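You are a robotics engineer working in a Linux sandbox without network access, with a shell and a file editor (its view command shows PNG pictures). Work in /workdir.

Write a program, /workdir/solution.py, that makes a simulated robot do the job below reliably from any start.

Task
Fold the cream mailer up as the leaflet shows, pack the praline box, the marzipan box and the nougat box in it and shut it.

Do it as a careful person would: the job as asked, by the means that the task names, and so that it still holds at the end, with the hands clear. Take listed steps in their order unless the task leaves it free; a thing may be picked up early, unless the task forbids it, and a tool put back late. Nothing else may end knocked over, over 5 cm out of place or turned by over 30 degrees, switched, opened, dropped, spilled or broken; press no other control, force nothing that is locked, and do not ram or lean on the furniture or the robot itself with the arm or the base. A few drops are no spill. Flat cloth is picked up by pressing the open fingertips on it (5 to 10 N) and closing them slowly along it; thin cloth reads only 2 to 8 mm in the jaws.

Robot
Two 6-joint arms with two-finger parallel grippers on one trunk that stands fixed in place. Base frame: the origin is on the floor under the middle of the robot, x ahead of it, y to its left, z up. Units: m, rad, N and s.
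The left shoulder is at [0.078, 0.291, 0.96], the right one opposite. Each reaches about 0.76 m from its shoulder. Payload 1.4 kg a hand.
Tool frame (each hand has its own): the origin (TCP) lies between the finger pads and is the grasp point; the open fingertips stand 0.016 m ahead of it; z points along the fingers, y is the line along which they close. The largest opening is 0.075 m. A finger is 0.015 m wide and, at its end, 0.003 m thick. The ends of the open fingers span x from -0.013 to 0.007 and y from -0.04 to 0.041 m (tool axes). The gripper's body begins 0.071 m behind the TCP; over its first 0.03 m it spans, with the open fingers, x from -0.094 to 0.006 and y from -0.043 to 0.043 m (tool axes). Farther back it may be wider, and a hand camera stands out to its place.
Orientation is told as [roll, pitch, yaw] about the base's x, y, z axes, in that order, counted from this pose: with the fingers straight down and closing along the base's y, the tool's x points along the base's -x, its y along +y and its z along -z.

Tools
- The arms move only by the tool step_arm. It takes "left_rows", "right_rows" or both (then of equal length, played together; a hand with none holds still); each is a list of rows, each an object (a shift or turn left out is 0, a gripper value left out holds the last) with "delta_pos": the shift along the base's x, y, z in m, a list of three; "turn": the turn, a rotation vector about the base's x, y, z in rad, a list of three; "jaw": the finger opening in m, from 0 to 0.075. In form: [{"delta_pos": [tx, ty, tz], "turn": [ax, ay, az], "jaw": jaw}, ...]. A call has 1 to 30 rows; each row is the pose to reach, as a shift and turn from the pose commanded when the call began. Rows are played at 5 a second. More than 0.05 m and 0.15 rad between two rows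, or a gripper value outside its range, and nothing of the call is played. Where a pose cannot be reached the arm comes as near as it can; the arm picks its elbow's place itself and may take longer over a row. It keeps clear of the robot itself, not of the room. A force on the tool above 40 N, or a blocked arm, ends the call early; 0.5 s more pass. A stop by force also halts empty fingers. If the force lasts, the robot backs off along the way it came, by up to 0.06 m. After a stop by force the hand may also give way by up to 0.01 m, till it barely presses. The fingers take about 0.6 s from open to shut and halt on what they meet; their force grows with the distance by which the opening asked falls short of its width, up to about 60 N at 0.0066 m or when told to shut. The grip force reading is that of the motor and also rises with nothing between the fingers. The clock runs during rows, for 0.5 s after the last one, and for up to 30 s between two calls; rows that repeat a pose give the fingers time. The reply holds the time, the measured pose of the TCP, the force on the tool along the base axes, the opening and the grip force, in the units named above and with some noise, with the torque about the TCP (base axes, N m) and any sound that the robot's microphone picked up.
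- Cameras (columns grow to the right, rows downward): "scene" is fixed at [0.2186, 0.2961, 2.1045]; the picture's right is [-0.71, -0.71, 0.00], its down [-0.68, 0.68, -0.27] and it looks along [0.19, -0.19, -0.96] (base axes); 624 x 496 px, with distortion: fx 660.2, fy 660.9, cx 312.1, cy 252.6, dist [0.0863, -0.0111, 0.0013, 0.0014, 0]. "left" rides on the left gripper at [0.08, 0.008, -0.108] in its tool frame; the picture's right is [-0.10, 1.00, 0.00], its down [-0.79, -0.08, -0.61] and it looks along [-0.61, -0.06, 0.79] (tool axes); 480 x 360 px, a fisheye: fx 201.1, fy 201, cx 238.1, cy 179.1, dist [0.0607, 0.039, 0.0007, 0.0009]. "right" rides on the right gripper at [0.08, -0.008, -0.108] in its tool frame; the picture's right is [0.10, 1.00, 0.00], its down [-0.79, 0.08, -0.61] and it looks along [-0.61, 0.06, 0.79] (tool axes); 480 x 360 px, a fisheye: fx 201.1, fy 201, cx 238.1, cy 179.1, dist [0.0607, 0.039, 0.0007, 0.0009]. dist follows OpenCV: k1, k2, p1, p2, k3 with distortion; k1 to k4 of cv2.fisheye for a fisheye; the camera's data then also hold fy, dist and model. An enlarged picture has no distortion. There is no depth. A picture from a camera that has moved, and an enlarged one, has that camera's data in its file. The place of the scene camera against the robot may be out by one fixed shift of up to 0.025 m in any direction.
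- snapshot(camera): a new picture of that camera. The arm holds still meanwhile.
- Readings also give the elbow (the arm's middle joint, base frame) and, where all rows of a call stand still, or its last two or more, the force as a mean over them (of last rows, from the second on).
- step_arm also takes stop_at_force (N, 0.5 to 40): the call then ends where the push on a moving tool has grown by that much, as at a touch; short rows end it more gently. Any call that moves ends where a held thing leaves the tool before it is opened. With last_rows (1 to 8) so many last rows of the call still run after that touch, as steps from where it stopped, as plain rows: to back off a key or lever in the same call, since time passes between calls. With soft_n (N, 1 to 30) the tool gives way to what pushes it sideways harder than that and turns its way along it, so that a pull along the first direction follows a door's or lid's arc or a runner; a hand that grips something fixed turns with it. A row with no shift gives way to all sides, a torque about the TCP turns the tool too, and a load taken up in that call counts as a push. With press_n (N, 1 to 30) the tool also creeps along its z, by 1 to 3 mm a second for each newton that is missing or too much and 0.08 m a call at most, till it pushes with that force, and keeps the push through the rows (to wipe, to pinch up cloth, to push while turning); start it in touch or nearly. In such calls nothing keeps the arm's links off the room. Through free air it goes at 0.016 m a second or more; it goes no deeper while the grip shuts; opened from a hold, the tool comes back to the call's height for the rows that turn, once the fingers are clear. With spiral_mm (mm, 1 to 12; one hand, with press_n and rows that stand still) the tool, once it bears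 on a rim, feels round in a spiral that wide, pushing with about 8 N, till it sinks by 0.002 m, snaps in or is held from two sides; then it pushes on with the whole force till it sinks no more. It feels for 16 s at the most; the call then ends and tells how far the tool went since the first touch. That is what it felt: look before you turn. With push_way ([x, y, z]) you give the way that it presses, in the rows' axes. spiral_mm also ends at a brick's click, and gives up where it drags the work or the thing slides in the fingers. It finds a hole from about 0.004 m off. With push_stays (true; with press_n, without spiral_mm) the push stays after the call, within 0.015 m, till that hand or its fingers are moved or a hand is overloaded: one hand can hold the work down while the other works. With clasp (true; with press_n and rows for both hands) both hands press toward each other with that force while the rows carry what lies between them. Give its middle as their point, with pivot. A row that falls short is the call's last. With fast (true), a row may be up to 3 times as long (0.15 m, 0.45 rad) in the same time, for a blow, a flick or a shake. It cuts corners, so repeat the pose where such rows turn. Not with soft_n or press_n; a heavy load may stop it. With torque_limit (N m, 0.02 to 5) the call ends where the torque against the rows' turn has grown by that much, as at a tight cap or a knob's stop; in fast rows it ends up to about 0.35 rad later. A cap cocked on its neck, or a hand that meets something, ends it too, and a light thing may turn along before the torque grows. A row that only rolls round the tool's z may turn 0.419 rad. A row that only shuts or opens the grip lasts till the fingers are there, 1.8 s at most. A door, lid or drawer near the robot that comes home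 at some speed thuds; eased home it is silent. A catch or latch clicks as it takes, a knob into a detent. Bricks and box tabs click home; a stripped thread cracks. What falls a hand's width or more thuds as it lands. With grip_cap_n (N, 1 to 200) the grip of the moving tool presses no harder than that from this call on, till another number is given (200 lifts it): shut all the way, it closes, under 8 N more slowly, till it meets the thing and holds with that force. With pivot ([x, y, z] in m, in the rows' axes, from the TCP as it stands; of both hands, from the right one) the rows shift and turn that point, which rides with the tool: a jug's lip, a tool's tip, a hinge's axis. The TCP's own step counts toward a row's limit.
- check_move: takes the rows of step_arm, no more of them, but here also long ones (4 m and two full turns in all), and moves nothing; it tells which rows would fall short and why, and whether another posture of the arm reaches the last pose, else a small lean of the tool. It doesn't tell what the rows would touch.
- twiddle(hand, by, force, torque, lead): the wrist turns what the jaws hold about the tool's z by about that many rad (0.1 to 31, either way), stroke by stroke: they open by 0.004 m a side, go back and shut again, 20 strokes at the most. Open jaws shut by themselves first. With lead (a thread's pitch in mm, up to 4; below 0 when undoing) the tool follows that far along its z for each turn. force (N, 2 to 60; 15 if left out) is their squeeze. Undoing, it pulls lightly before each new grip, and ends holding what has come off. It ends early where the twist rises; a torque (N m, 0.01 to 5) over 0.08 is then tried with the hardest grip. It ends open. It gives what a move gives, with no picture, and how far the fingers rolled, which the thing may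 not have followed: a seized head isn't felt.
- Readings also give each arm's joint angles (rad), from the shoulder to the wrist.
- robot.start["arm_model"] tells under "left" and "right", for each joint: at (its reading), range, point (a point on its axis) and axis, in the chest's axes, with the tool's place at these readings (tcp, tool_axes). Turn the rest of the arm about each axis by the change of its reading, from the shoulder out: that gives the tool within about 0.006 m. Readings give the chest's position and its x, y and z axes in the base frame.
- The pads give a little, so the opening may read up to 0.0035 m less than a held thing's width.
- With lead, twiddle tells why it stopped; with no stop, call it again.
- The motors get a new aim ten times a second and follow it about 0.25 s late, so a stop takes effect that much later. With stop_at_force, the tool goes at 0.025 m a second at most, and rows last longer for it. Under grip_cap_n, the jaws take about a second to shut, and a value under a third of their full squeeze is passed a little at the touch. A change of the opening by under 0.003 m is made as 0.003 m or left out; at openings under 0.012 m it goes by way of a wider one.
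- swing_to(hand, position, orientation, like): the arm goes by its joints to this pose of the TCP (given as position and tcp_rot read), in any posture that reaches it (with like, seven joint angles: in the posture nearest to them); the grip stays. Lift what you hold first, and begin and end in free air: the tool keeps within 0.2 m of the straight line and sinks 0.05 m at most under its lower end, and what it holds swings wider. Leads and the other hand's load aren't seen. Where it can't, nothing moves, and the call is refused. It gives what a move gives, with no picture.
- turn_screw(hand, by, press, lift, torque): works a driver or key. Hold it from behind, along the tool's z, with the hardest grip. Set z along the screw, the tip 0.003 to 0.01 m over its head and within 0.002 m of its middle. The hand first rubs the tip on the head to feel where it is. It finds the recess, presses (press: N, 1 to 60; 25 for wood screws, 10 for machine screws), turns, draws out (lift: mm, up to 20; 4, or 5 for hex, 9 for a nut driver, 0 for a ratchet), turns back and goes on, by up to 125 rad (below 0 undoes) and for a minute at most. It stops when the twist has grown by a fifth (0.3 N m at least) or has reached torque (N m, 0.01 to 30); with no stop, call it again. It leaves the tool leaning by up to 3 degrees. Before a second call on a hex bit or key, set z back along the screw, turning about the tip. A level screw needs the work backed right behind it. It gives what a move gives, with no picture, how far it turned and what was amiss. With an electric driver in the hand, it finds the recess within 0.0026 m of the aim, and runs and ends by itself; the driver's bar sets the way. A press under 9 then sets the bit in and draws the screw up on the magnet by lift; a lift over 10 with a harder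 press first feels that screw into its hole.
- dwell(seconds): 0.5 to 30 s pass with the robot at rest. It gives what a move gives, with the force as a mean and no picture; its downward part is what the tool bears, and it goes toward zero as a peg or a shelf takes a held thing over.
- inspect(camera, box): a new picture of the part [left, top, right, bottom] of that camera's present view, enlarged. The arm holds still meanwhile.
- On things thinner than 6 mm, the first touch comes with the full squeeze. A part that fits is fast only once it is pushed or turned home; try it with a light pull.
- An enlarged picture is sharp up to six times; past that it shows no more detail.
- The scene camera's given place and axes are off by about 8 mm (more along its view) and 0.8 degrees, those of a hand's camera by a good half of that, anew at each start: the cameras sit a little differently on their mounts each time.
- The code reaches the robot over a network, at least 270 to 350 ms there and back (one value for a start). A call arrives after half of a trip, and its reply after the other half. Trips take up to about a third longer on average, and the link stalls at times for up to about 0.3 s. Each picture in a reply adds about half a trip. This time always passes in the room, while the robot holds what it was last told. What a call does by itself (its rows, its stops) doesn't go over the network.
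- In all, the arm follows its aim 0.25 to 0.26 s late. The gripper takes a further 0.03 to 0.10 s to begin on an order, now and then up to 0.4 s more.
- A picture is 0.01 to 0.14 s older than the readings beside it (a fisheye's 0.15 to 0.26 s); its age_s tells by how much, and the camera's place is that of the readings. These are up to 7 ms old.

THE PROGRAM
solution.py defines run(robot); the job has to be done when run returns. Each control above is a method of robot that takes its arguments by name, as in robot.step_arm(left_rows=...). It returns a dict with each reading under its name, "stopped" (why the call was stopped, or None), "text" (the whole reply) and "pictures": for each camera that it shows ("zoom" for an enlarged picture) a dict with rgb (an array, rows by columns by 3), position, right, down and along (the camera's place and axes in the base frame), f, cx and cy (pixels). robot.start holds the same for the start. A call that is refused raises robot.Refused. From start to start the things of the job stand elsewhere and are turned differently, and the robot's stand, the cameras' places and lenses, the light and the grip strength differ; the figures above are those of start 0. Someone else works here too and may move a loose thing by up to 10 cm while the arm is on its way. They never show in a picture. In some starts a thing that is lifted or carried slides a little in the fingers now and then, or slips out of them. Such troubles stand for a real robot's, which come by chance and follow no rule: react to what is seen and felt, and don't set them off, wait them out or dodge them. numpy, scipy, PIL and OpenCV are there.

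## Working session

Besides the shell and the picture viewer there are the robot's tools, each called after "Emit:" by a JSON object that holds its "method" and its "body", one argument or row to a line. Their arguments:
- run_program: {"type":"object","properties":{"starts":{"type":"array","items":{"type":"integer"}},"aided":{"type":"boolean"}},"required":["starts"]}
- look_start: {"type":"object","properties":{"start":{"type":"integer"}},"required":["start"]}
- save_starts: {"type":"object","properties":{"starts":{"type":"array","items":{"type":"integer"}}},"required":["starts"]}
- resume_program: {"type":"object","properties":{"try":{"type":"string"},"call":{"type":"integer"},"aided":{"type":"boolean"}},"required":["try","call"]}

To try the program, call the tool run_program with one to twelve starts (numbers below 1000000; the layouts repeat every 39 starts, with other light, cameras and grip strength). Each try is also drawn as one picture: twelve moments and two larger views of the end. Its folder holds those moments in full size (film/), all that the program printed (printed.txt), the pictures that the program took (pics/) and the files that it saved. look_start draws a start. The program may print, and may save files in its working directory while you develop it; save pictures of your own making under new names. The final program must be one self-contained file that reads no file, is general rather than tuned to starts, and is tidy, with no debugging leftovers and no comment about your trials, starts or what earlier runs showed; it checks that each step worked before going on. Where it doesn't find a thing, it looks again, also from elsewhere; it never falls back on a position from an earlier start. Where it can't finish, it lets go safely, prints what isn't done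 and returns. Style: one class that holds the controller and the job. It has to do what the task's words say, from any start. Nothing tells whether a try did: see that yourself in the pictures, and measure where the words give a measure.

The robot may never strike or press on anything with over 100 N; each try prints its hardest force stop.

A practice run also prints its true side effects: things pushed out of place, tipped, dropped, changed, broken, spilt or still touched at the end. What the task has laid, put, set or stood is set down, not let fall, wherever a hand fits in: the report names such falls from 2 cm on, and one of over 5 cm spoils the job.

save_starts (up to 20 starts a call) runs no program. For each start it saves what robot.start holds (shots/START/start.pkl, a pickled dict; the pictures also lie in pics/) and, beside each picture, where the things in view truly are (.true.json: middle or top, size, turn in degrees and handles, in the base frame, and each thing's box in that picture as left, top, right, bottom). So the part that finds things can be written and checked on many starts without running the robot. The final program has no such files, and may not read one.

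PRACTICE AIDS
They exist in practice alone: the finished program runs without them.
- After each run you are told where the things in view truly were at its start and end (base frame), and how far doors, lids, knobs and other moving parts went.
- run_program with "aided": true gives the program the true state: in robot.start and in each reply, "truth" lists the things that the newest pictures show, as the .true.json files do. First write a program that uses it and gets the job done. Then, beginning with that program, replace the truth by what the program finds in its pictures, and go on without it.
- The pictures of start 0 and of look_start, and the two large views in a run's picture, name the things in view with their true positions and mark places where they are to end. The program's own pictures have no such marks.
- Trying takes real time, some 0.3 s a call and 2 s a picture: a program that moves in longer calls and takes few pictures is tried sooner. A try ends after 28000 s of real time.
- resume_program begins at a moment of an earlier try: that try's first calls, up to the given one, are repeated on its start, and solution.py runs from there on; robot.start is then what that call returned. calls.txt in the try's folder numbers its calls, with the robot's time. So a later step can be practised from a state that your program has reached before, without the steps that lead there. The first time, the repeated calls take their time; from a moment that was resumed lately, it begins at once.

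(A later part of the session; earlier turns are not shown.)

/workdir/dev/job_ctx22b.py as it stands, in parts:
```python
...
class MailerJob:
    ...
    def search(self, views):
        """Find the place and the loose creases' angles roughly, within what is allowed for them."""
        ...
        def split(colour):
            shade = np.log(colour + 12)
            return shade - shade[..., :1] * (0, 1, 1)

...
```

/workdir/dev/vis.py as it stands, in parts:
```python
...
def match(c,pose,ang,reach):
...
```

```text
truly, at the end (base frame, m): cream mailer middle [0.488, 0.106, 0.721], turned -31.0 degrees; praline box middle [0.533, -0.251, 0.739], turned 130.0 degrees; cream mailer inside top [0.49, 0.109, 0.723], turned -31.0 degrees; marzipan box middle [0.483, -0.191, 0.738], turned 130.0 degrees; nougat box middle [0.433, -0.131, 0.738], turned 130.0 degrees; cream mailer front wall middle [0.444, 0.033, 0.721], turned to 0.0 degrees (shut 90.0, open 0.0); cream mailer right front ear middle [0.538, -0.022, 0.721], turned to -0.0 degrees (shut 90.0, open 0.0); cream mailer left front ear middle [0.351, 0.089, 0.721], turned to -0.0 degrees (shut 90.0, open 0.0); cream mailer right outer wall middle [0.591, 0.045, 0.721], turned to -0.0 degrees (shut 90.0, open 0.0); treats board middle [0.483, -0.191, 0.725], turned 130.0 degrees; cream mailer right wall top middle [0.621, 0.027, 0.721], turned to 0.0 degrees (shut 90.0, open 0.0); cream mailer left outer wall middle [0.385, 0.167, 0.721], turned to -0.0 degrees (shut 90.0, open 0.0); cream mailer right inner wall middle [0.65, 0.009, 0.721], turned to 0.0 degrees (shut 90.0, open 0.0); cream mailer back wall middle [0.532, 0.18, 0.721], turned to -0.0 degrees (shut 90.0, open 0.0); cream mailer left wall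 top middle [0.355, 0.185, 0.721], turned to 0.0 degrees (shut 90.0, open 0.0); cream mailer right back ear middle [0.624, 0.123, 0.721], turned to 0.0 degrees (shut 90.0, open 0.0)
truly, parts that move: cream mailer left outer wall turns from 90 (shut) to 0 (open) degrees: -0 at the start, -0 to -0 on the way, -0 at the end; cream mailer left wall top turns from 90 (shut) to 0 (open) degrees: 0 at the start, 0 to 0 on the way, 0 at the end; cream mailer left front ear turns from 90 (shut) to 0 (open) degrees: -0 at the start, -0 to -0 on the way, -0 at the end; cream mailer left inner wall turns from 90 (shut) to 0 (open) degrees: 0 at the start, 0 to 0 on the way, 0 at the end; cream mailer left back ear turns from 90 (shut) to 0 (open) degrees: 0 at the start, 0 to 0 on the way, 0 at the end; cream mailer front wall turns from 90 (shut) to 0 (open) degrees: 0 at the start, 0 to 0 on the way, 0 at the end; cream mailer back wall turns from 90 (shut) to 0 (open) degrees: -0 at the start, -0 to -0 on the way, -0 at the end; cream mailer left lid wing turns from 90 (shut) to 0 (open) degrees: 0 at the start, 0 to 0 on the way, 0 at the end
```

```bash
cd /workdir; for s in 17 18 20 21 22 23 25 26 27 29 30 31; do echo "--- $s: $(tail -2 runs/071_start$s/out.txt | tr '\n' ' ' | cut -c1-150)"; grep -h "Setback\|stumble\|make way\|tight\|Error" runs/071_start$s/out.txt | cut -c1-170; done
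```

```text
--- 17: The mailer is folded, packed and shut. END 1400.7 
   make way right 32
   make way left 29
   make way left 33
--- 18: Not done: rolling the left side up, and all that follows it. END 1103.6 
   make way right 36
   stumble stopped in row 30 (left hand): the held thing left the tool; the commanded pose is now the
   stumble stopped in row 12 (left hand): the held thing left the tool; the commanded pose is now the
   stumble stopped in row 11 (left hand): the force on the tool passed its limit at 43 N (the reading
   stumble stopped in row 6 (left hand): the force on the tool passed its limit at 40 N (the readings
--- 20: Not done: folding the tuck, and all that follows it. END 1506.7 
Setback in rolling the right side up: the right hand cannot roll its side up.
   make way right 35
   make way left 34
Setback in packing the marzipan box: stopped in row 3 (right hand): the force on the tool passed its limit at 40 N (the readings are from after the stop); the commanded p
Setback in folding the tuck: the right hand does not have the lid.
Setback in folding the tuck: the hands find no place where they can work on the mailer.
Setback in folding the tuck: the hands find no place where they can work on the mailer.
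Setback in folding the tuck: the hands find no place where they can work on the mailer.
--- 21: Not done: rolling the left side up, and all that follows it. END 1207.2 
   make way right 33
--- 22: Not done: finding the mailer and the treats, and all that follows it. END 402.1 
blank 0.17 370,245,-40 blank 0.41 365,275,-40 blank 0.34 370,245,-40 blank 0.34 370,245,-40 blank 0.26 370,245,-40 blank 0.38 365,275,-40 blank 0.3 370,245,-40 blank 0.26
blank 0.17 370,245,-40 blank 0.4 365,275,-40 blank 0.34 370,245,-40 blank 0.34 370,245,-40 blank 0.26 370,245,-40 blank 0.4 365,275,-40 blank 0.3 370,245,-40 blank 0.27 3
blank 0.17 370,245,-40 blank 0.41 365,275,-40 blank 0.34 370,245,-40 blank 0.34 370,245,-40 blank 0.26 370,245,-40 blank 0.4 365,275,-40 blank 0.3 370,245,-40 blank 0.26 
--- 23: The mailer is folded, packed and shut. END 1399.9 
   make way right 34
   stumble stopped in row 5 (left hand): the held thing left the tool; the commanded pose is now the 
   stumble stopped in row 1 (left hand): the held thing left the tool; the commanded pose is now the 
--- 25: The mailer is folded, packed and shut. END 1495.6 
--- 26: The mailer is folded, packed and shut. END 1620.4 
0.36/0.94    make way right 32
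Setback in rolling the right side up: the right hand cannot reach [ 0.5 -0.1  0.8].
   make way left 32
--- 27: The mailer is folded, packed and shut. END 1388.9 
--- 29: The mailer is folded, packed and shut. END 1388.0 
   stumble stopped in row 17 (right hand): the arm was blocked (hand on something outside); the comma
--- 30: The mailer is folded, packed and shut. END 1587.8 
Setback in packing the praline box: stopped in row 10 (right hand): the held thing left the tool; the commanded pose is now the measured one.
   make way left 28
   make way left 35
--- 31: Not done: finding the mailer and the treats, and all that follows it. END 487.5 
Setback in finding the mailer and the treats: the right hand's pictures do not fit the blank.
Setback in finding the mailer and the treats: the right hand's pictures do not fit the blank.
Setback in finding the mailer and the treats: the right hand's pictures do not fit the blank.
```

```bash
cd /workdir && head -c 900 runs/071_start22/out.txt; echo; echo ------; head -c 1800 runs/071_start31/out.txt; echo; sed -n '/    def search_blank/,/    # ---- keeping clear/p' dev/job.py
```

```text
blank 0.17 370,245,-40 blank 0.41 365,275,-40 blank 0.34 370,245,-40 blank 0.34 370,245,-40 blank 0.26 370,245,-40 blank 0.38 365,275,-40 blank 0.3 370,245,-40 blank 0.26 370,245,-40 blank 0.41 365,275,-40 blank 0.3 370,245,-40 blank 0.26 370,245,-40 blank 0.39 365,275,-40 Setback in finding the mailer and the treats: the left hand's pictures do not fit the blank.
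blank 0.17 370,245,-40 blank 0.4 365,275,-40 blank 0.34 370,245,-40 blank 0.34 370,245,-40 blank 0.26 370,245,-40 blank 0.4 365,275,-40 blank 0.3 370,245,-40 blank 0.27 370,245,-40 blank 0.4 365,275,-40 blank 0.3 370,245,-40 blank 0.27 370,245,-40 blank 0.41 365,275,-40 Setback in finding the mailer and the treats: the left hand's pictures do not fit the blank.
blank 0.17 370,245,-40 blank 0.41 365,275,-40 blank 0.34 370,245,-40 blank 0.34 370,245,-40 blank 0.26 370,245,-40 blank 0.4 365,275,-40 blank 0.3 370,245,-40 blank 0.26
------
blank 0.37 465,115,-32 blank 0.16 470,110,-32 blank 0.31 465,115,-32 left 6 seat 1.0 0.33/0.92 0.37/0.95 0.35/0.95 0.17/0.94 0.39/0.97 0.13/0.90 
blank 0.31 465,115,-32 blank 0.31 465,115,-32 right 6 seat 1.0 0.00/0.13 0.01/0.14 0.01/0.13 0.01/0.11 0.00/0.11 0.00/0.06 0.00/0.13 0.01/0.14 0.01/0.13 0.01/0.11 0.00/0.11 0.00/0.06 
blank 0.31 465,115,-32 blank 0.32 465,115,-32 right 6 seat 0.99 0.00/0.14 0.02/0.15 0.02/0.11 0.01/0.15 0.00/0.09 0.00/0.10 0.00/0.14 0.02/0.15 0.02/0.11 0.01/0.15 0.00/0.09 0.00/0.10 
blank 0.32 465,115,-32 blank 0.32 465,115,-32 right 6 seat 0.99 0.00/0.13 0.02/0.13 0.01/0.13 0.02/0.12 0.01/0.08 0.00/0.09 0.00/0.13 0.02/0.13 0.01/0.13 0.02/0.12 0.01/0.08 0.00/0.09 
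blank 0.32 465,115,-32 blank 0.32 465,115,-32 right 6 seat 0.99 0.00/0.13 0.02/0.14 0.02/0.10 0.01/0.12 0.00/0.08 0.00/0.10 0.00/0.13 0.02/0.14 0.02/0.10 0.01/0.12 0.00/0.08 0.00/0.10 
Setback in finding the mailer and the treats: the right hand's pictures do not fit the blank.
blank 0.36 465,115,-32 blank 0.16 470,110,-32 blank 0.3 465,115,-32 left 6 seat 1.0 0.30/0.92 0.42/0.95 0.35/0.97 0.17/0.96 0.38/0.99 0.14/0.92 
blank 0.3 465,115,-32 blank 0.31 465,115,-32 right 6 seat 0.99 0.00/0.12 0.02/0.15 0.01/0.10 0.02/0.12 0.00/0.10 0.00/0.06 0.00/0.12 0.02/0.15 0.01/0.10 0.02/0.12 0.00/0.10 0.00/0.06 
blank 0.31 465,115,-32 blank 0.31 465,115,-32 right 6 seat 0.99 0.00/0.11 0.03/0.10 0.02/0.11 0.02/0.12 0.00/0.08 0.00/0.07 0.00/0.11 0.03/0.10 0.02/0.11 0.02/0.12 0.00/0.08 0.00/0.07 
blank 0.31 465,115,-32 blank 0.31 465,115,-32 right 6 seat 1.0 0.00/0.11 0.02/0.13 0.02/0.10 0.01/0.11 0.00/0.08 0.00/0.07 0.00/0.11 0.02/0.13 0.02/0.10 0.01/0.11 0.00/0.08 0.00/0.07 
blank 0.31 465,115,-32 blank 0.31 465,115,-32 right 6 seat 1.0 0.00/0.13 0.02/0.14 0.01/0.11 0.01/0.12 0.00/0.07 0.00/0.08 
    def search_blank(self, view, near=None):
        """Best match of the blank's outline with the pale card on the wood, anywhere or near a place: score and place."""
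        pitch, size = 0.005, 65
        colour, seen, points = self.top_view(view, TABLE, pitch)
        pale = np.log((colour[..., 2] + 6) / (colour[..., 0] + 6))
        seen &= colour.max(-1) > 60
        if seen.sum() < 2000:
            return 0.0, np.zeros(3)
        low, high = np.percentile(pale[seen], (20, 85))
        middle = low + max(0.5 * (high - low), 0.3)
        evidence = np.float32(np.clip((pale - middle) / 0.15, -1, 1) * seen)
        evidence = cv2.copyMakeBorder(evidence, size, size, size, size, cv2.BORDER_CONSTANT)
        offsets = np.stack(np.meshgrid(*[np.arange(-size, size + 1) * pitch] * 2), -1)
        best = (0.0, np.zeros(3))
        allowed = True if near is None else np.linalg.norm(points[..., :2] - near[:2], axis=-1) < 0.08
        for yaw in np.radians(np.arange(-180, 180, 4)) if near is None else near[2] + np.radians(np.arange(-16, 17, 2)):
            card = np.uint8(covered(BLANK, offsets @ turn(UP * yaw)[:2, :2]))
            around = cv2.dilate(card, np.ones((11, 11))) - card
            rim = card - cv2.erode(card, np.ones((11, 11)))
            inside = cv2.matchTemplate(evidence, np.float32((card + 2 * rim) / (card + 2 * rim).sum()), cv2.TM_CCORR)
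            outside = cv2.matchTemplate(evidence, np.float32(around / around.sum()), cv2.TM_CCORR)
            score = np.maximum(inside, 0) * np.maximum(-outside, 0) * allowed
            row, col = np.unravel_index(score.argmax(), score.shape)
            if score[row, col] > best[0]:
                best = (float(score[row, col]), np.r_[points[row, col, :2], yaw])
        return best

    # ---- keeping clear ----
```

```bash
cd /workdir && for s in 18 21; do echo "--- $s"; awk '/rolling the right side up/{f=1} f' runs/071_start$s/out.txt | cut -c1-210 | head -48; done
```

```text
--- 18
== #197 632s rolling the right side up
swing back 77 91,16,39 91,16,39
#199 r fit92 397,155,-90 e4,-2,-1 FW85-2 RFE90-3 BW80-0 LBE-37-0 L-30+1? RBE86-3
#206 peak 98 654s r=124,71,111 e=1,-1,1 r=0 F=-1.5,0.2,0.5 w=0   | 397,155,-90 FW=86 RFE=90? BW=92 LBE=-37 L=-29 RBE=86 RLW=12
#209 r fit91 397,155,-90 e5,1,-0 FW86+0 RFE90-2 BW91-1 LBE-37-0 L-29+1 RBE86-3 RLW10-0?
roll (-15, -22, 20)
#214 peak  678s r=199,-14,20 e=-0,1,-0 r=0 F=0.6,-0.1,1.1 w=0   | 397,157,-90 tilt9 FW=86 LFE=2 RFE=90 LOW=3 LWT=6 BW=91 LBE=-37 L=-29? RBE=86 RLW=10?
#217 peak 90,88,72 692s r=61,-12,29 e=-2,3,5 r=1 F=1.3,0.1,-2.2 w=35   | 393,159,-89 FW=87 RFE=90 ROW=89 RWT=98 BW=90 LBE=-37? L=-29? RBE=89 RIW=54 RLW=10
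#218 peak  696s r=86,-12,25 e=1,3,14 r=1 F=-2.0,1.6,-11.9 w=9   | 393,159,-89 FW=87 RFE=90 ROW=90 RWT=71 BW=90 LBE=-37? L=-29? RBE=90 RIW=109 RLW=10
#219 peak  700s r=89,-16,20 e=4,-1,14 r=1 F=-1.9,1.8,-25.5 w=9   | 393,159,-89 FW=87 RFE=90 ROW=90 RWT=71 BW=90 LBE=-37? L=-29? RBE=90 RIW=109 RLW=10
#222 r fit80 393,159,-89 e8,-2,-0 FW87+0 RFE90-1 ROW90-1? RWT69+5 BW90-0 LBE-37-0 L-29+0? RBE90-6? RIW109+3 RLW10+1?
== #222 710s pressing the right side home
#225 peak  722s r=86,-14,64 e=7,-6,-3 r=2 F=-1.3,0.7,-19.6 w=0   | 393,159,-89 FW=87 RFE=90 ROW=90 RWT=70 BW=90 LBE=-37? L=-29 RBE=90 RIW=108 RLW=10
#228 r fit76 393,159,-89 e8,-2,-0 FW87+0 RFE90-6 ROW90-1? RWT70+2 BW90-0 LBE-37-0 L-29+0? RBE90-6? RIW108+0 RLW10+2?
== #228 730s pressing the right side home
#232 peak  744s r=78,13,65 e=2,-3,-2 r=1 F=-0.3,0.5,-20.3 w=0   | 393,159,-89 FW=87 RFE=90 ROW=90 RWT=70 BW=90 LBE=-37? L=-29 RBE=90 RIW=107 RLW=10
#235 r fit76 393,159,-89 e8,-2,-1 FW87+0 RFE90-7 ROW90-1? RWT70+2 BW90-0 LBE-37-0 L-29+0? RBE90-7? RIW107+1 RLW10+1?
== #235 753s pressing the right side home
#238 peak  765s r=87,-26,65 e=7,-4,-2 r=2 F=-0.8,0.3,-18.9 w=0   | 393,159,-89 FW=87 RFE=90 ROW=90 RWT=70 BW=90 LBE=-37? L=-29? RBE=90 RIW=106 RLW=10
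#241 r fit78 393,159,-89 e8,-2,-0 FW87+0 RFE90-7 ROW90-1? RWT70+2 BW90-0 LBE-37-0 L-29+0? RBE90-7? RIW107+1 RLW10+2?
== #241 773s pressing the right side home
#246 lr fit72 394,159,-89 e5,-0,-0 LBE-37+1 L-29-1 RLW10-2
== #246 782s holding the front wall for the left side
side [395. 110. -90.] [  26.2 -106.     0. ] [-0.8  0.6  0. ]
#248 r fit59 394,159,-89 e3,0,-1 LBE-37+1? L-29-1 RLW10-1
#256 l fit95 391,108,-89 e5,-2,-1 LBE-37+1? L-29-2 RLW9-3
== #256 809s turning the left front ear in
swing left front ear 77 -64,-19,75 -64,-19,75 -64,-19,75 -64,-19,75 -64,0,77 -64,19,75 -64,19,75 -64,19,75
#258 l fit93 391,108,-89 e3,0,-0 LBE-37+1? L-29-3? RLW9-3?
#264 peak 156 830s l=-50,-36,34 e=-1,-2,-1 r=1 F=0.3,-0.8,0.6 w=0   | 391,106,-90 FW=87 LFE=157 RFE=88 ROW=52 RWT=52 BW=89 LBE=-37 L=-29? RBE=86 RIW=64 RLW=9?
#267 l fit80 391,106,-90 e6,1,0 LFE87+1 LBE-37+1? L-29-2 RLW9-3
== #267 840s turning the left back ear in
swing left back ear 77 -47,-0,88 -47,20,86 -47,20,86 -64,19,75 -64,-0,77 -64,-0,77 -64,-0,77 -64,-0,77 -47,-20,86 -46,-39,80
#269 l fit72 391,106,-90 e3,-0,-0 LFE87-0 LBE-37+0 L-29-3? RLW9-3?
#276 peak 156 865s l=-51,34,36 e=-1,1,1 r=1 F=0.8,1.0,-0.2 w=0   | 391,106,-90 FW=87 LFE=87 RFE=88 ROW=51 RWT=52 BW=76 LBE=148 L=-29 RBE=86? RIW=64 RLW=9?
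#279 l fit46 391,105,-90 e3,1,-0 LFE87-0 LBE77+10 L-29-3 RLW9-3?
#281 l fit45 391,105,-89 e3,1,-1 LFE87-0 LBE77+10 L-29-3 RLW9-3?
#283 l fit53 391,105,-89 e6,2,-0 LFE87+1 LBE77-0 L-29-14 RLW9-14?
== #283 885s rolling the left side up
roll (-5, -15, 20)
#288 peak  902s l=-197,-7,17 e=2,-2,-3 r=1 F=0.1,0.0,0.1 w=0   | 393,104,-90 tilt12 FW=88 LFE=87 RFE=88 ROW=51 RWT=51 BW=76 LBE=77? L=-29? RBE=86 RIW=64 RLW=9?
#291 peak 90,88,72 916s l=-60,-3,27 e=3,2,4 r=1 F=-1.8,0.5,-3.3 w=35   | 393,105,-90 FW=88 LFE=89 RFE=88 LOW=89 LWT=58 ROW=51 LIW=95 RWT=51 BW=77 LBE=89 L=-29? RBE=86? RIW=64 RLW=9?
#292 peak  920s l=-85,-3,25 e=-0,2,14 r=1 F=1.0,2.5,-16.6 w=8   | 393,105,-90 FW=88 LFE=90 RFE=88 LOW=90 LWT=57 ROW=51 LIW=122 RWT=51 BW=78 LBE=90 L=-29? RBE=86? RIW=64 RLW=9?
#293 peak  924s l=-87,-9,20 e=-2,-4,14 r=1 F=1.0,2.9,-30.7 w=8   | 393,105,-90 FW=88 LFE=90 RFE=88 LOW=90 LWT=58 ROW=51 LIW=121 RWT=51? BW=80 LBE=90 L=-29? RBE=86 RIW=64 RLW=9?
#296 l fit57 393,106,-90 e7,3,-1 LFE87+1 LOW52+1 LWT33+11? LIW72-6 LBE79-2 L-29-10? RLW9-14?
== #296 934s rolling the left side up
roll (-15, -15, 20)
#301 peak  947s l=-86,-15,73 e=1,-0,-1 r=0 F=0.3,-0.3,-0.3 w=68   | 393,106,-90 FW=88 LFE=87 RFE=88 LOW=52 LWT=32 ROW=51 LIW=74 RWT=51 BW=80? LBE=79 L=-29? RBE=86 RIW=64 RLW=9?
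--- 21
== #246 769s rolling the right side up
swing back 77 91,16,39 91,16,39
#248 r fit81 393,117,-89 e1,-2,-0 LBE-40+3 FW87-2 BW81-0 RFE88-3 L-9-0? RBE88-3
#252 peak 98 786s r=123,51,118 e=-0,-2,1 r=0 F=-0.4,0.1,0.0 w=0   | 393,117,-89 LBE=-40? FW=88 BW=92 RFE=88 L=-9? RLW=12 RBE=88
#255 r fit90 393,117,-89 e2,-0,0 LBE-40+3 FW88+0 BW92-0 RFE88+0 L-6+0 RLW7+1? RBE88-2
roll (-5, -29, 20)
#260 peak  811s r=199,-5,20 e=-0,0,-0 r=0 F=0.4,-0.2,0.5 w=0   | 392,118,-90 tilt9 LOW=3 LWT=6 LBE=-40 FW=88 BW=92 RFE=88 L=-6? RLW=7? RBE=88?
#263 peak 90,88,72 825s r=63,-3,26 e=-0,2,3 r=1 F=1.5,-0.0,-1.6 w=35   | 389,119,-89 LBE=-40? FW=89 BW=86 RFE=90 L=-6? RLW=7 RBE=90 ROW=90 RWT=98 RIW=57
#264 peak  829s r=87,-2,25 e=2,3,14 r=1 F=-1.9,2.2,-11.6 w=9   | 391,121,-88 LBE=-40? FW=89 BW=86 RFE=90 L=-6? RLW=7 RBE=90 ROW=90 RWT=69 RIW=111
#265 peak  833s r=90,-7,17 e=5,-2,11 r=1 F=-1.8,2.5,-25.5 w=9   | 391,121,-88 LBE=-40? FW=89 BW=86 RFE=90 L=-6? RLW=7 RBE=90 ROW=90 RWT=71 RIW=109
#268 r fit75 391,120,-88 e5,-2,-0 LBE-40+4 FW89+0 BW86-0 RFE90-5 L-6+0 RLW7+1? RBE90-7? ROW90-1? RWT70+5? RIW109+3
== #268 843s pressing the right side home
#271 peak  856s r=80,-10,68 e=4,-2,1 r=1 F=-0.5,0.2,-19.5 w=24   | 391,120,-88 LBE=-40? FW=89 BW=86 RFE=90 L=-6 RLW=7 RBE=90 ROW=90 RWT=70 RIW=108
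#274 r fit74 391,120,-88 e5,-2,-0 LBE-40+4 FW89+0 BW86-0 RFE90-6 L-6-0 RLW7+1? RBE90-8? ROW90-0? RWT70+2? RIW108-0
== #274 864s pressing the right side home
#277 peak  876s r=73,-7,28 e=-0,-23,-39 r=5 F=5.3,-2.0,-5.5 w=0   | 389,113,-90 LBE=-40? FW=88 BW=86 RFE=90 L=-6 RLW=7 RBE=90 ROW=90 RWT=70 RIW=108
#280 r fit76 389,113,-90 e5,-2,-0 LBE-40+4 FW88+0 BW86+0 RFE90-7 L-6-1 RLW7+1? RBE90-8? ROW90-0? RWT70+2? RIW107+1
== #280 884s pressing the right side home
#283 peak  897s r=83,-24,68 e=4,-2,1 r=1 F=-0.4,0.3,-20.8 w=24   | 389,113,-90 LBE=-40? FW=88 BW=86 RFE=90 L=-6 RLW=7 RBE=90 ROW=90 RWT=71 RIW=106
#286 r fit75 389,113,-90 e5,-2,-0 LBE-40+4 FW88+0 BW86-0 RFE90-7 L-6-1 RLW7+0? RBE90-8? ROW90-1? RWT70+2? RIW107+1
== #286 906s pressing the right side home
#291 lr fit65 389,113,-90 e3,-1,-0 LBE-40+3? L-6-8 RLW7-4
== #291 915s holding the front wall for the left side
side [395. 110. -90.] [  26.2 -106.     0. ] [-0.8  0.6  0. ]
#293 r fit59 389,113,-90 e2,-0,-1 LBE-40+3? L-6-7 RLW7-4
#299 l fit78 395,111,-91 e3,0,0 LBE-40+4? L-7-8 RLW7-4
== #299 938s turning the left front ear in
swing left front ear 77 -64,-19,75 -64,-19,75 -64,-19,75 -64,-19,75 -64,0,77 -64,-0,77 -64,19,75 -64,19,75
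#301 l fit79 395,111,-91 e2,1,1 LBE-40+1? L-7-9? RLW7-4?
#308 peak 156 961s l=-48,-32,37 e=1,2,1 r=0 F=-0.0,-0.9,0.1 w=0   | 394,111,-90 LFE=151 LBE=-40 FW=86 BW=86 RFE=88 L=-7? RLW=7? RBE=88 ROW=52 RWT=51 RIW=64
#311 l fit65 394,111,-90 e4,-1,-0 LFE87+4 LBE-40+2? L-7-8 RLW7-4
== #311 970s turning the left back ear in
swing left back ear 77 -47,-0,88 -47,20,86 -47,20,86 -64,19,75 -64,19,75 -64,-19,75 -64,-19,75 -47,-20,86 -47,-20,86 -46,-39,80
#313 l fit63 394,110,-90 e3,-0,-1 LFE87-0 LBE-40+1 L-7-8? RLW7-4?
#320 peak 156 998s l=-52,35,36 e=-2,3,2 r=1 F=1.0,1.1,-0.6 w=0   | 394,110,-90 LFE=87 LBE=151 FW=86 BW=76 RFE=88 L=-7 RLW=7? RBE=88? ROW=52 RWT=51? RIW=64
#323 l fit49 394,110,-90 e3,-0,-1 LFE87-0 LBE79+8 L-7-8 RLW7-4
#325 l fit50 394,110,-90 e4,3,-0 LFE87+8 LBE79+27 L-7-20 RLW7-4
== #325 1012s rolling the left side up
roll (-15, -15, 20)
#330 peak  1027s l=-198,-15,19 e=1,0,-1 r=0 F=-0.3,-0.1,0.1 w=0   | 394,109,-90 tilt12 LFE=87 LBE=79? FW=87 BW=77 RFE=88 L=-7? RLW=7? RBE=88 ROW=51 RWT=51 RIW=64
#333 peak 90,88,72 1041s l=-61,-14,25 e=3,1,2 r=1 F=-2.0,0.3,-1.8 w=35   | 395,111,-91 LOW=89 LFE=89 LWT=61 LIW=93 LBE=89 FW=86 BW=78 RFE=88 L=-7? RLW=7? RBE=88? ROW=51 RWT=51 RIW=64
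#334 peak  1044s l=-85,-14,22 e=-0,1,11 r=0 F=0.6,2.8,-16.1 w=8   | 395,111,-91 LOW=90 LFE=90 LWT=59 LIW=121 LBE=90 FW=86 BW=78? RFE=88 L=-7? RLW=7? RBE=88 ROW=51 RWT=51 RIW=64
#335 peak  1049s l=-86,-19,16 e=-1,-4,10 r=1 F=0.6,3.1,-30.7 w=8   | 395,111,-91 LOW=90 LFE=90 LWT=60 LIW=120 LBE=90 FW=86 BW=78? RFE=88 L=-7? RLW=7? RBE=88 ROW=51 RWT=51 RIW=64
#338 l fit58 395,111,-91 e4,5,1 LOW52+3 LFE87+8 LWT34+10? LIW71-6 LBE81+25? L-7-13 RLW7-4?
== #338 1059s rolling the left side up
roll (-5, -22, 20)
#343 peak  1073s l=-84,-5,73 e=1,0,-1 r=0 F=-0.9,-0.6,0.7 w=68   | 395,111,-91 LOW=52 LFE=87 LWT=34 LIW=74 LBE=79 FW=86 BW=80? RFE=88 L=-7? RLW=7? RBE=88 ROW=51 RWT=51? RIW=64
#346 peak 90,88,72 1085s l=-68,-6,23 e=-5,-1,-1 r=1 F=-0.7,0.4,-1.7 w=28   | 395,111,-91 LOW=90 LFE=89 LWT=54 LIW=114 LBE=89 FW=86 BW=85 RFE=88 L=-7? RLW=7? RBE=88 ROW=51 RWT=51? RIW=64
```

```bash
cd /workdir && cat > /tmp/c5.py <<'EOF'
import glob,re
for d in sorted(glob.glob('/workdir/runs/07[01]_start*')):
    L=open(d+'/out.txt').read().split('\n'); out=[]; side=None
    for i,l in enumerate(L):
        m=re.match(r'== #\d+ \d+s (rolling|pressing) the (right|left) side',l)
        if m: side=m.group(2)[0].upper(); out.append('|'+side+m.group(1)[0]); continue
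        if l.startswith('=='): side=None
        if side and ' peak ' in l:
            F=re.search(r'F=[^,]*,[^,]*,(\S+)',l); wt=re.search(side+r'WT=(\d+)',l); iw=re.search(side+r'IW=(\d+)',l); p=re.search(r' [lr]=(\S+)',l)
            if F and float(F.group(1))<-4 : out.append(f"{float(F.group(1)):.0f}@{p.group(1)}:{wt and wt.group(1)}/{iw and iw.group(1)}"+'*'*l.count('click'))
    if out: print(d[-11:].replace('_start','s').replace('/',''),*out)
EOF
python3 /tmp/c5.py | cut -c1-330
```

```text
070s1 |Rr -11@87,-15,24:74/106 -19@88,-15,5:82/98** |Rp |Lr -16@-86,-16,21:76/104 -18@-85,-19,2:82/99** |Lp
070s11 |Rr -10@85,-4,26:76/105 -25@87,-8,18:76/104 |Rp -18@79,-13,63:93/87** |Rp |Lr -15@-84,-15,21:74/106 -16@-85,-17,3:81/99** |Lp
070s14 |Rr -11@85,-12,27:70/110 -19@86,-13,2:82/98** |Rp |Lr -16@-86,-13,22:75/106 -18@-87,-13,5:81/99** |Lp
070s16 |Rr -12@86,-12,26:73/108 -18@89,-13,5:82/99** |Rp |Lr -18@-83,-15,23:74/97 -16@-84,-18,1:71/103 |Lr -16@-86,-15,21:71/109 -18@-86,-18,3:81/99** |Lp
070s24 |Rr -11@85,-12,26:74/106 -18@87,-13,4:82/98** |Rp |Lr -18@-87,-15,22:72/108 -17@-87,-16,2:81/100** |Lp
070s28 |Rr -10@84,-12,26:71/109 -19@86,-14,3:82/99** |Rp |Lr -17@-86,-13,22:77/103 -18@-86,-14,6:82/99** |Lp
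070s4 |Rr -11@87,-14,23:70/110 -19@87,-16,5:80/100** |Rp |Lr -17@-87,-12,21:74/106 -17@-87,-14,5:81/99** |Lp
071s17 |Rr -11@88,-13,24:70/110 -18@89,-15,1:81/99** |Rp |Lr -16@-86,-13,22:76/104 -17@-86,-14,4:81/99** |Lp
071s18 |Rr -12@86,-12,25:71/109 -26@89,-16,20:71/109 |Rp -20@86,-14,64:70/108 |Rp -20@78,13,65:70/107 |Rp -19@87,-26,65:70/106 |Rp |Lr -17@-85,-3,25:57/122 -31@-87,-9,20:58/121 |Lr -14@-84,-14,20:58/121 -18@-84,-15,5:62/118 |Lr -37@-56,-14,60:None/115 -38@-83,-24,47:53/124 -19@-83,-18,5:60/119 |Lr -14@-85,-15,19:59/120 -28@-87,-
071s20 |Rr |Rr -10@87,-12,25:70/110 -18@89,-13,2:82/99** |Rp |Lr -17@-86,-15,22:78/102 -19@-86,-15,5:83/98** |Lp
071s21 |Rr -12@87,-2,25:69/111 -26@90,-7,17:71/109 |Rp -20@80,-10,68:70/108 |Rp -6@73,-7,28:70/108 |Rp -21@83,-24,68:71/106 |Rp |Lr -16@-85,-14,22:59/121 -31@-86,-19,16:60/120 |Lr -15@-82,-6,18:59/120 -30@-83,-12,12:60/119 |Lr -15@-86,-16,18:59/121 -29@-87,-22,13:60/119 |Lr -14@-88,-17,17:59/121 -29@-88,-23,12:60/119
071s23 |Rr -11@86,-12,25:69/111 -25@90,-15,20:72/108 |Rp -18@84,-11,64:89/92** |Rp |Lr -18@-86,-13,23:71/110 -19@-87,-14,5:81/99** |Lp
071s25 |Rr -12@86,-11,26:68/112 -19@88,-11,6:82/99** |Rp |Lr -17@-86,-12,23:74/106 -18@-88,-12,5:82/98** |Lp
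071s26 |Rr |Rr -12@81,-2,26:77/92 -18@83,-4,3:75/96 |Rr -10@88,-13,20:76/104 -19@89,-15,3:82/99** |Rp |Lr -17@-82,-15,22:76/93 -16@-82,-17,1:74/98 |Lr -17@-85,-15,22:74/107 -15@-85,-16,3:81/99** |Lp
071s27 |Rr -11@86,-13,25:71/109 -18@87,-14,3:82/98** |Rp |Lr -18@-86,-15,24:77/103 -18@-86,-17,4:83/98** |Lp
071s29 |Rr -12@86,-4,24:72/109 -19@87,-5,5:82/99** |Rp |Lr -17@-84,-14,23:72/108 -18@-86,-14,4:82/99** |Lp
071s30 |Rr -10@85,-13,26:69/111 -18@87,-17,3:82/98** |Rr -8@88,-6,15:82/98 -19@88,-11,2:83/97 |Rp -20@80,-13,65:84/95 |Rp -19@77,10,64:95/86 |Rp -20@83,-26,65:94/86 |Rp |Lr -17@-85,-15,22:70/110 -17@-85,-17,4:81/99** |Lp
```

```bash
cd /workdir && ls runs/071_start31/pics | head -24 | tr '\n' ' '; python3 - <<'EOF'
import cv2,glob,numpy as np
f=sorted(glob.glob('/workdir/runs/071_start31/pics/*right.png'))[1:7]
l=sorted(glob.glob('/workdir/runs/071_start31/pics/*left.png'))[1:3]
im=[cv2.imread(x) for x in f[:4]+l]
cv2.imwrite('/tmp/m.png',np.vstack([np.hstack(im[:3]),np.hstack(im[3:6])]))
EOF
sed -n '/    def make_view/,/    def seat_camera/p;/    def top_view/,/    def tints/p' dev/job.py
```

```text
000_left.json 000_left.png 000_right.json 000_right.png 000_scene.json 000_scene.png 005_scene.json 005_scene.png 007_left.json 007_left.png 010_left.json 010_left.png 012_left.json 012_left.png 015_left.json 015_left.png 018_left.json 018_left.png 020_left.json 020_left.png 021_scene.json 021_scene.png 023_scene.json 023_scene.png     def make_view(self, camera, picture):
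        view = dict(picture, hand=camera if camera in HANDS else None, place=np.array(picture["position"]),
                    axes=turn(turn_of(np.c_[picture["right"], picture["down"], picture["along"]])))
        view["smooth"] = cv2.GaussianBlur(picture["rgb"].astype(np.float32), (0, 0), 0.7)
        if view["hand"]:
            axes = view["axes"] @ self.mount[camera][1].T
            view["q"] = self.inverse(camera, view["place"] - axes @ self.mount[camera][0], axes, self.last[camera]["q"])[0]
            view["jaw"] = self.reading[camera + "_width"]
            view["place"], view["axes"] = self.camera_pose(view, self.state)
        view["free"] = self.unhidden(view)
        return view

    def unhidden(self, view):
        """The pixels that neither the lens's rim nor an arm takes up."""
        free = np.zeros(view["rgb"].shape[:2], np.uint8)
        cv2.circle(free, (int(view["cx"]), int(view["cy"])), int(1.2 * view["f"]), 1, -1)
        for hand in HANDS:
            points = self.body(hand, view["q"] if hand == view["hand"] else self.read_joints(hand), self.reading[hand + "_width"])
            glove, ahead = points[:len(HAND)], unit(points - view["place"]) @ view["axes"][:, 2] > 0
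            parts = [HAND_SIDE[:, 1] > 0, HAND_SIDE[:, 1] < 0, (HAND_SIDE[:, 1] == 0) & (HAND[:, 0] < 0.01)]
            parts = [glove[part & ahead[:len(HAND)]] for part in parts]
            if hand != view["hand"]:
                parts += [glove[(HAND[:, 0] > 0.01) & ahead[:len(HAND)]], points[len(HAND):][ahead[len(HAND):]]]
            for part in parts:
                if len(part) > 2:
                    cv2.fillConvexPoly(free, cv2.convexHull(np.int32(project(view, part))), 0)
        return cv2.erode(free, np.ones((7, 7)), borderValue=0)

    def snap(self, camera):
        return self.make_view(camera, self.robot.snapshot(camera=camera)["pictures"][camera])

    def camera_pose(self, view, state):
        hand = view["hand"]
        place, axes = self.true_pose(hand, view["q"], state)
        twisted = axes @ turn(state[ARM[hand]][12:15])
        return place + axes @ TIP + twisted @ (self.lens[hand][0] - TIP), twisted @ self.lens[hand][1]

    def seat_camera(self, hand, views):
    def top_view(self, view, height, pitch):
        """The picture as a map of the level plane at this height, where the map is seen, and its points."""
        xs, ys = np.arange(0.06, 0.86, pitch), np.arange(-0.56, 0.72, pitch)
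        points = np.stack(np.broadcast_arrays(xs[None], ys[:, None], height), -1)
        pixels, rays = project(view, points), unit(points - view["place"])
        rows, cols = view["rgb"].shape[:2]
        seen = (rays @ view["axes"][:, 2] > 0.35) & (rays[..., 2] < -0.3) & (self.pixel_values(view["free"], pixels) > 0)
        seen &= (pixels > 1).all(-1) & (pixels < (cols - 2, rows - 2)).all(-1)
        return sample(view["smooth"], pixels), seen, points

    def tints(self, view):
```

View /tmp/m.png

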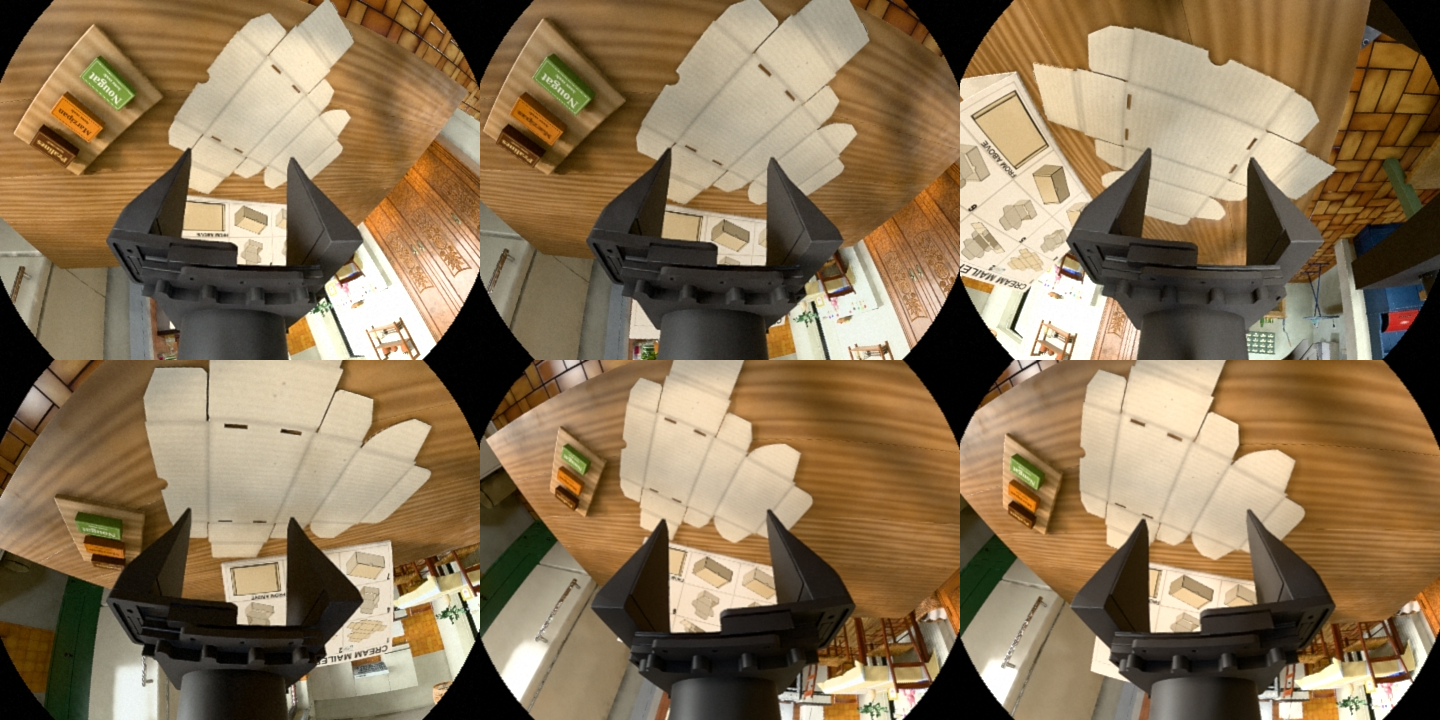

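```bash
cd /workdir && awk '/folding the tuck/{f=1} f' runs/071_start20/out.txt | cut -c1-200 | head -16; echo; grep -B7 -A3 "Setback in packing" runs/071_start20/out.txt | cut -c1-170; grep -B3 "cannot roll" runs/071_start20/out.txt | cut -c1-170;  grep -B4 "cannot reach" runs/071_start26/out.txt | cut -c1-170
```

```text
== #498 1454s folding the tuck
flaps lid -18 [ 68. 161.   0.] [-0.9 -0.4  0. ]
#500 r fit49 390,108,-92 e9,0,-0 L-31-4 RLW-72+90
Setback in folding the tuck: the right hand does not have the lid.
   sweep right wing 7.5 16 -> 27 7.2
#510 rl fit71 393,115,-86 e11,2,0 L-33-1 RLW-73+101
== #510 1492s folding the tuck
Setback in folding the tuck: the hands find no place where they can work on the mailer.
#514 lr fit71 393,115,-86 e12,3,1 L-33-1? RLW-73+103
== #514 1498s folding the tuck
Setback in folding the tuck: the hands find no place where they can work on the mailer.
#518 rl fit72 393,115,-86 e12,3,1 L-33-1? RLW-73+103
== #518 1502s folding the tuck
Setback in folding the tuck: the hands find no place where they can work on the mailer.
#522 rl fit72 393,115,-86 e12,3,1 L-33-1? RLW-73+104
Not done: folding the tuck, and all that follows it.

mar>mar 0.73 nou>nou 0.75 marzipan box (180, 27, 0, 0) (0, 27)
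mar>mar 0.71 nou>nou 0.74 moved -3,0,0
mar>mar 0.69 nou>nou 0.79 nou>nou 0.79 moved -2,2,0
#396 peak 2 1226s r=277,60,14 e=-1,1,0 r=1 F=0.1,-0.6,1.0 w=59   | 387,104,-90 LFE=90? LOW=90 FW=89? LWT=83 LIW=96? LBE=90? BW=89? RFE=90 ROW=90 RBE=90 L=-31? RLW=-72 RWT
#397 peak 1 1228s r=275,65,13 e=-3,5,8 r=1 F=-0.4,1.1,-3.8 w=59   | 387,104,-90 LFE=90? LOW=90 FW=89? LWT=83 LIW=96? LBE=90? BW=89? RFE=90 ROW=90 RBE=90 L=-31? RLW=-72 RW
#401 peak  1235s r=278,59,20 e=-1,1,1 r=0 F=0.0,-0.2,0.5 w=39   | 387,104,-90 LFE=90? LOW=90 FW=89? LWT=83 LIW=96? LBE=90? BW=89? RFE=90 ROW=90 RBE=90 L=-31? RLW=-72 RWT=
#405 r fit65 387,104,-90 e8,1,-0 L-31-4 RLW-72+97?
Setback in packing the marzipan box: stopped in row 3 (right hand): the force on the tool passed its limit at 40 N (the readings are from after the stop); the commanded p
#426 rl fit70 390,108,-92 e9,2,0 L-31-1? RLW-72+95
== #426 1299s packing the marzipan box
#429 r fit74 390,108,-92 e8,2,0 L-31-4 RLW-72+96
#214 peak 98 705s r=122,77,106 e=-0,-1,-1 r=0 F=-0.6,0.1,0.0 w=0   | 383,198,-89 FW=89 LBE=-40 BW=126 RFE=85? RBE=-2 L=-25 RLW=-73
#217 r fit50 383,197,-89 e9,2,0 FW89+0 LBE-40+1 BW126-40 RFE85-4 RBE-2+94? L-25-10 RLW-73+79?
#219 r fit54 383,197,-89 e8,2,0 FW88+2 LBE-40+1 BW126-30 RFE85-4 RBE-2+102? L-25+16 RLW-73+88?
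Setback in rolling the right side up: the right hand cannot roll its side up.
#180 peak 156,77 584s r=50,42,49 e=-1,0,-1 r=0 F=-1.6,1.3,-2.5 w=0   | 402,115,-89 RBE=164 BW=80 RFE=83 FW=85 L=-30 LBE=-35?
#183 r fit79 402,115,-89 e3,-2,-0 RBE89-3 BW80-0 RFE83-3 FW85+1 L-30-1 LBE-35+2
== #183 592s rolling the right side up
swing back 77 91,16,39 91,16,39
Setback in rolling the right side up: the right hand cannot reach [ 0.5 -0.1  0.8].
```

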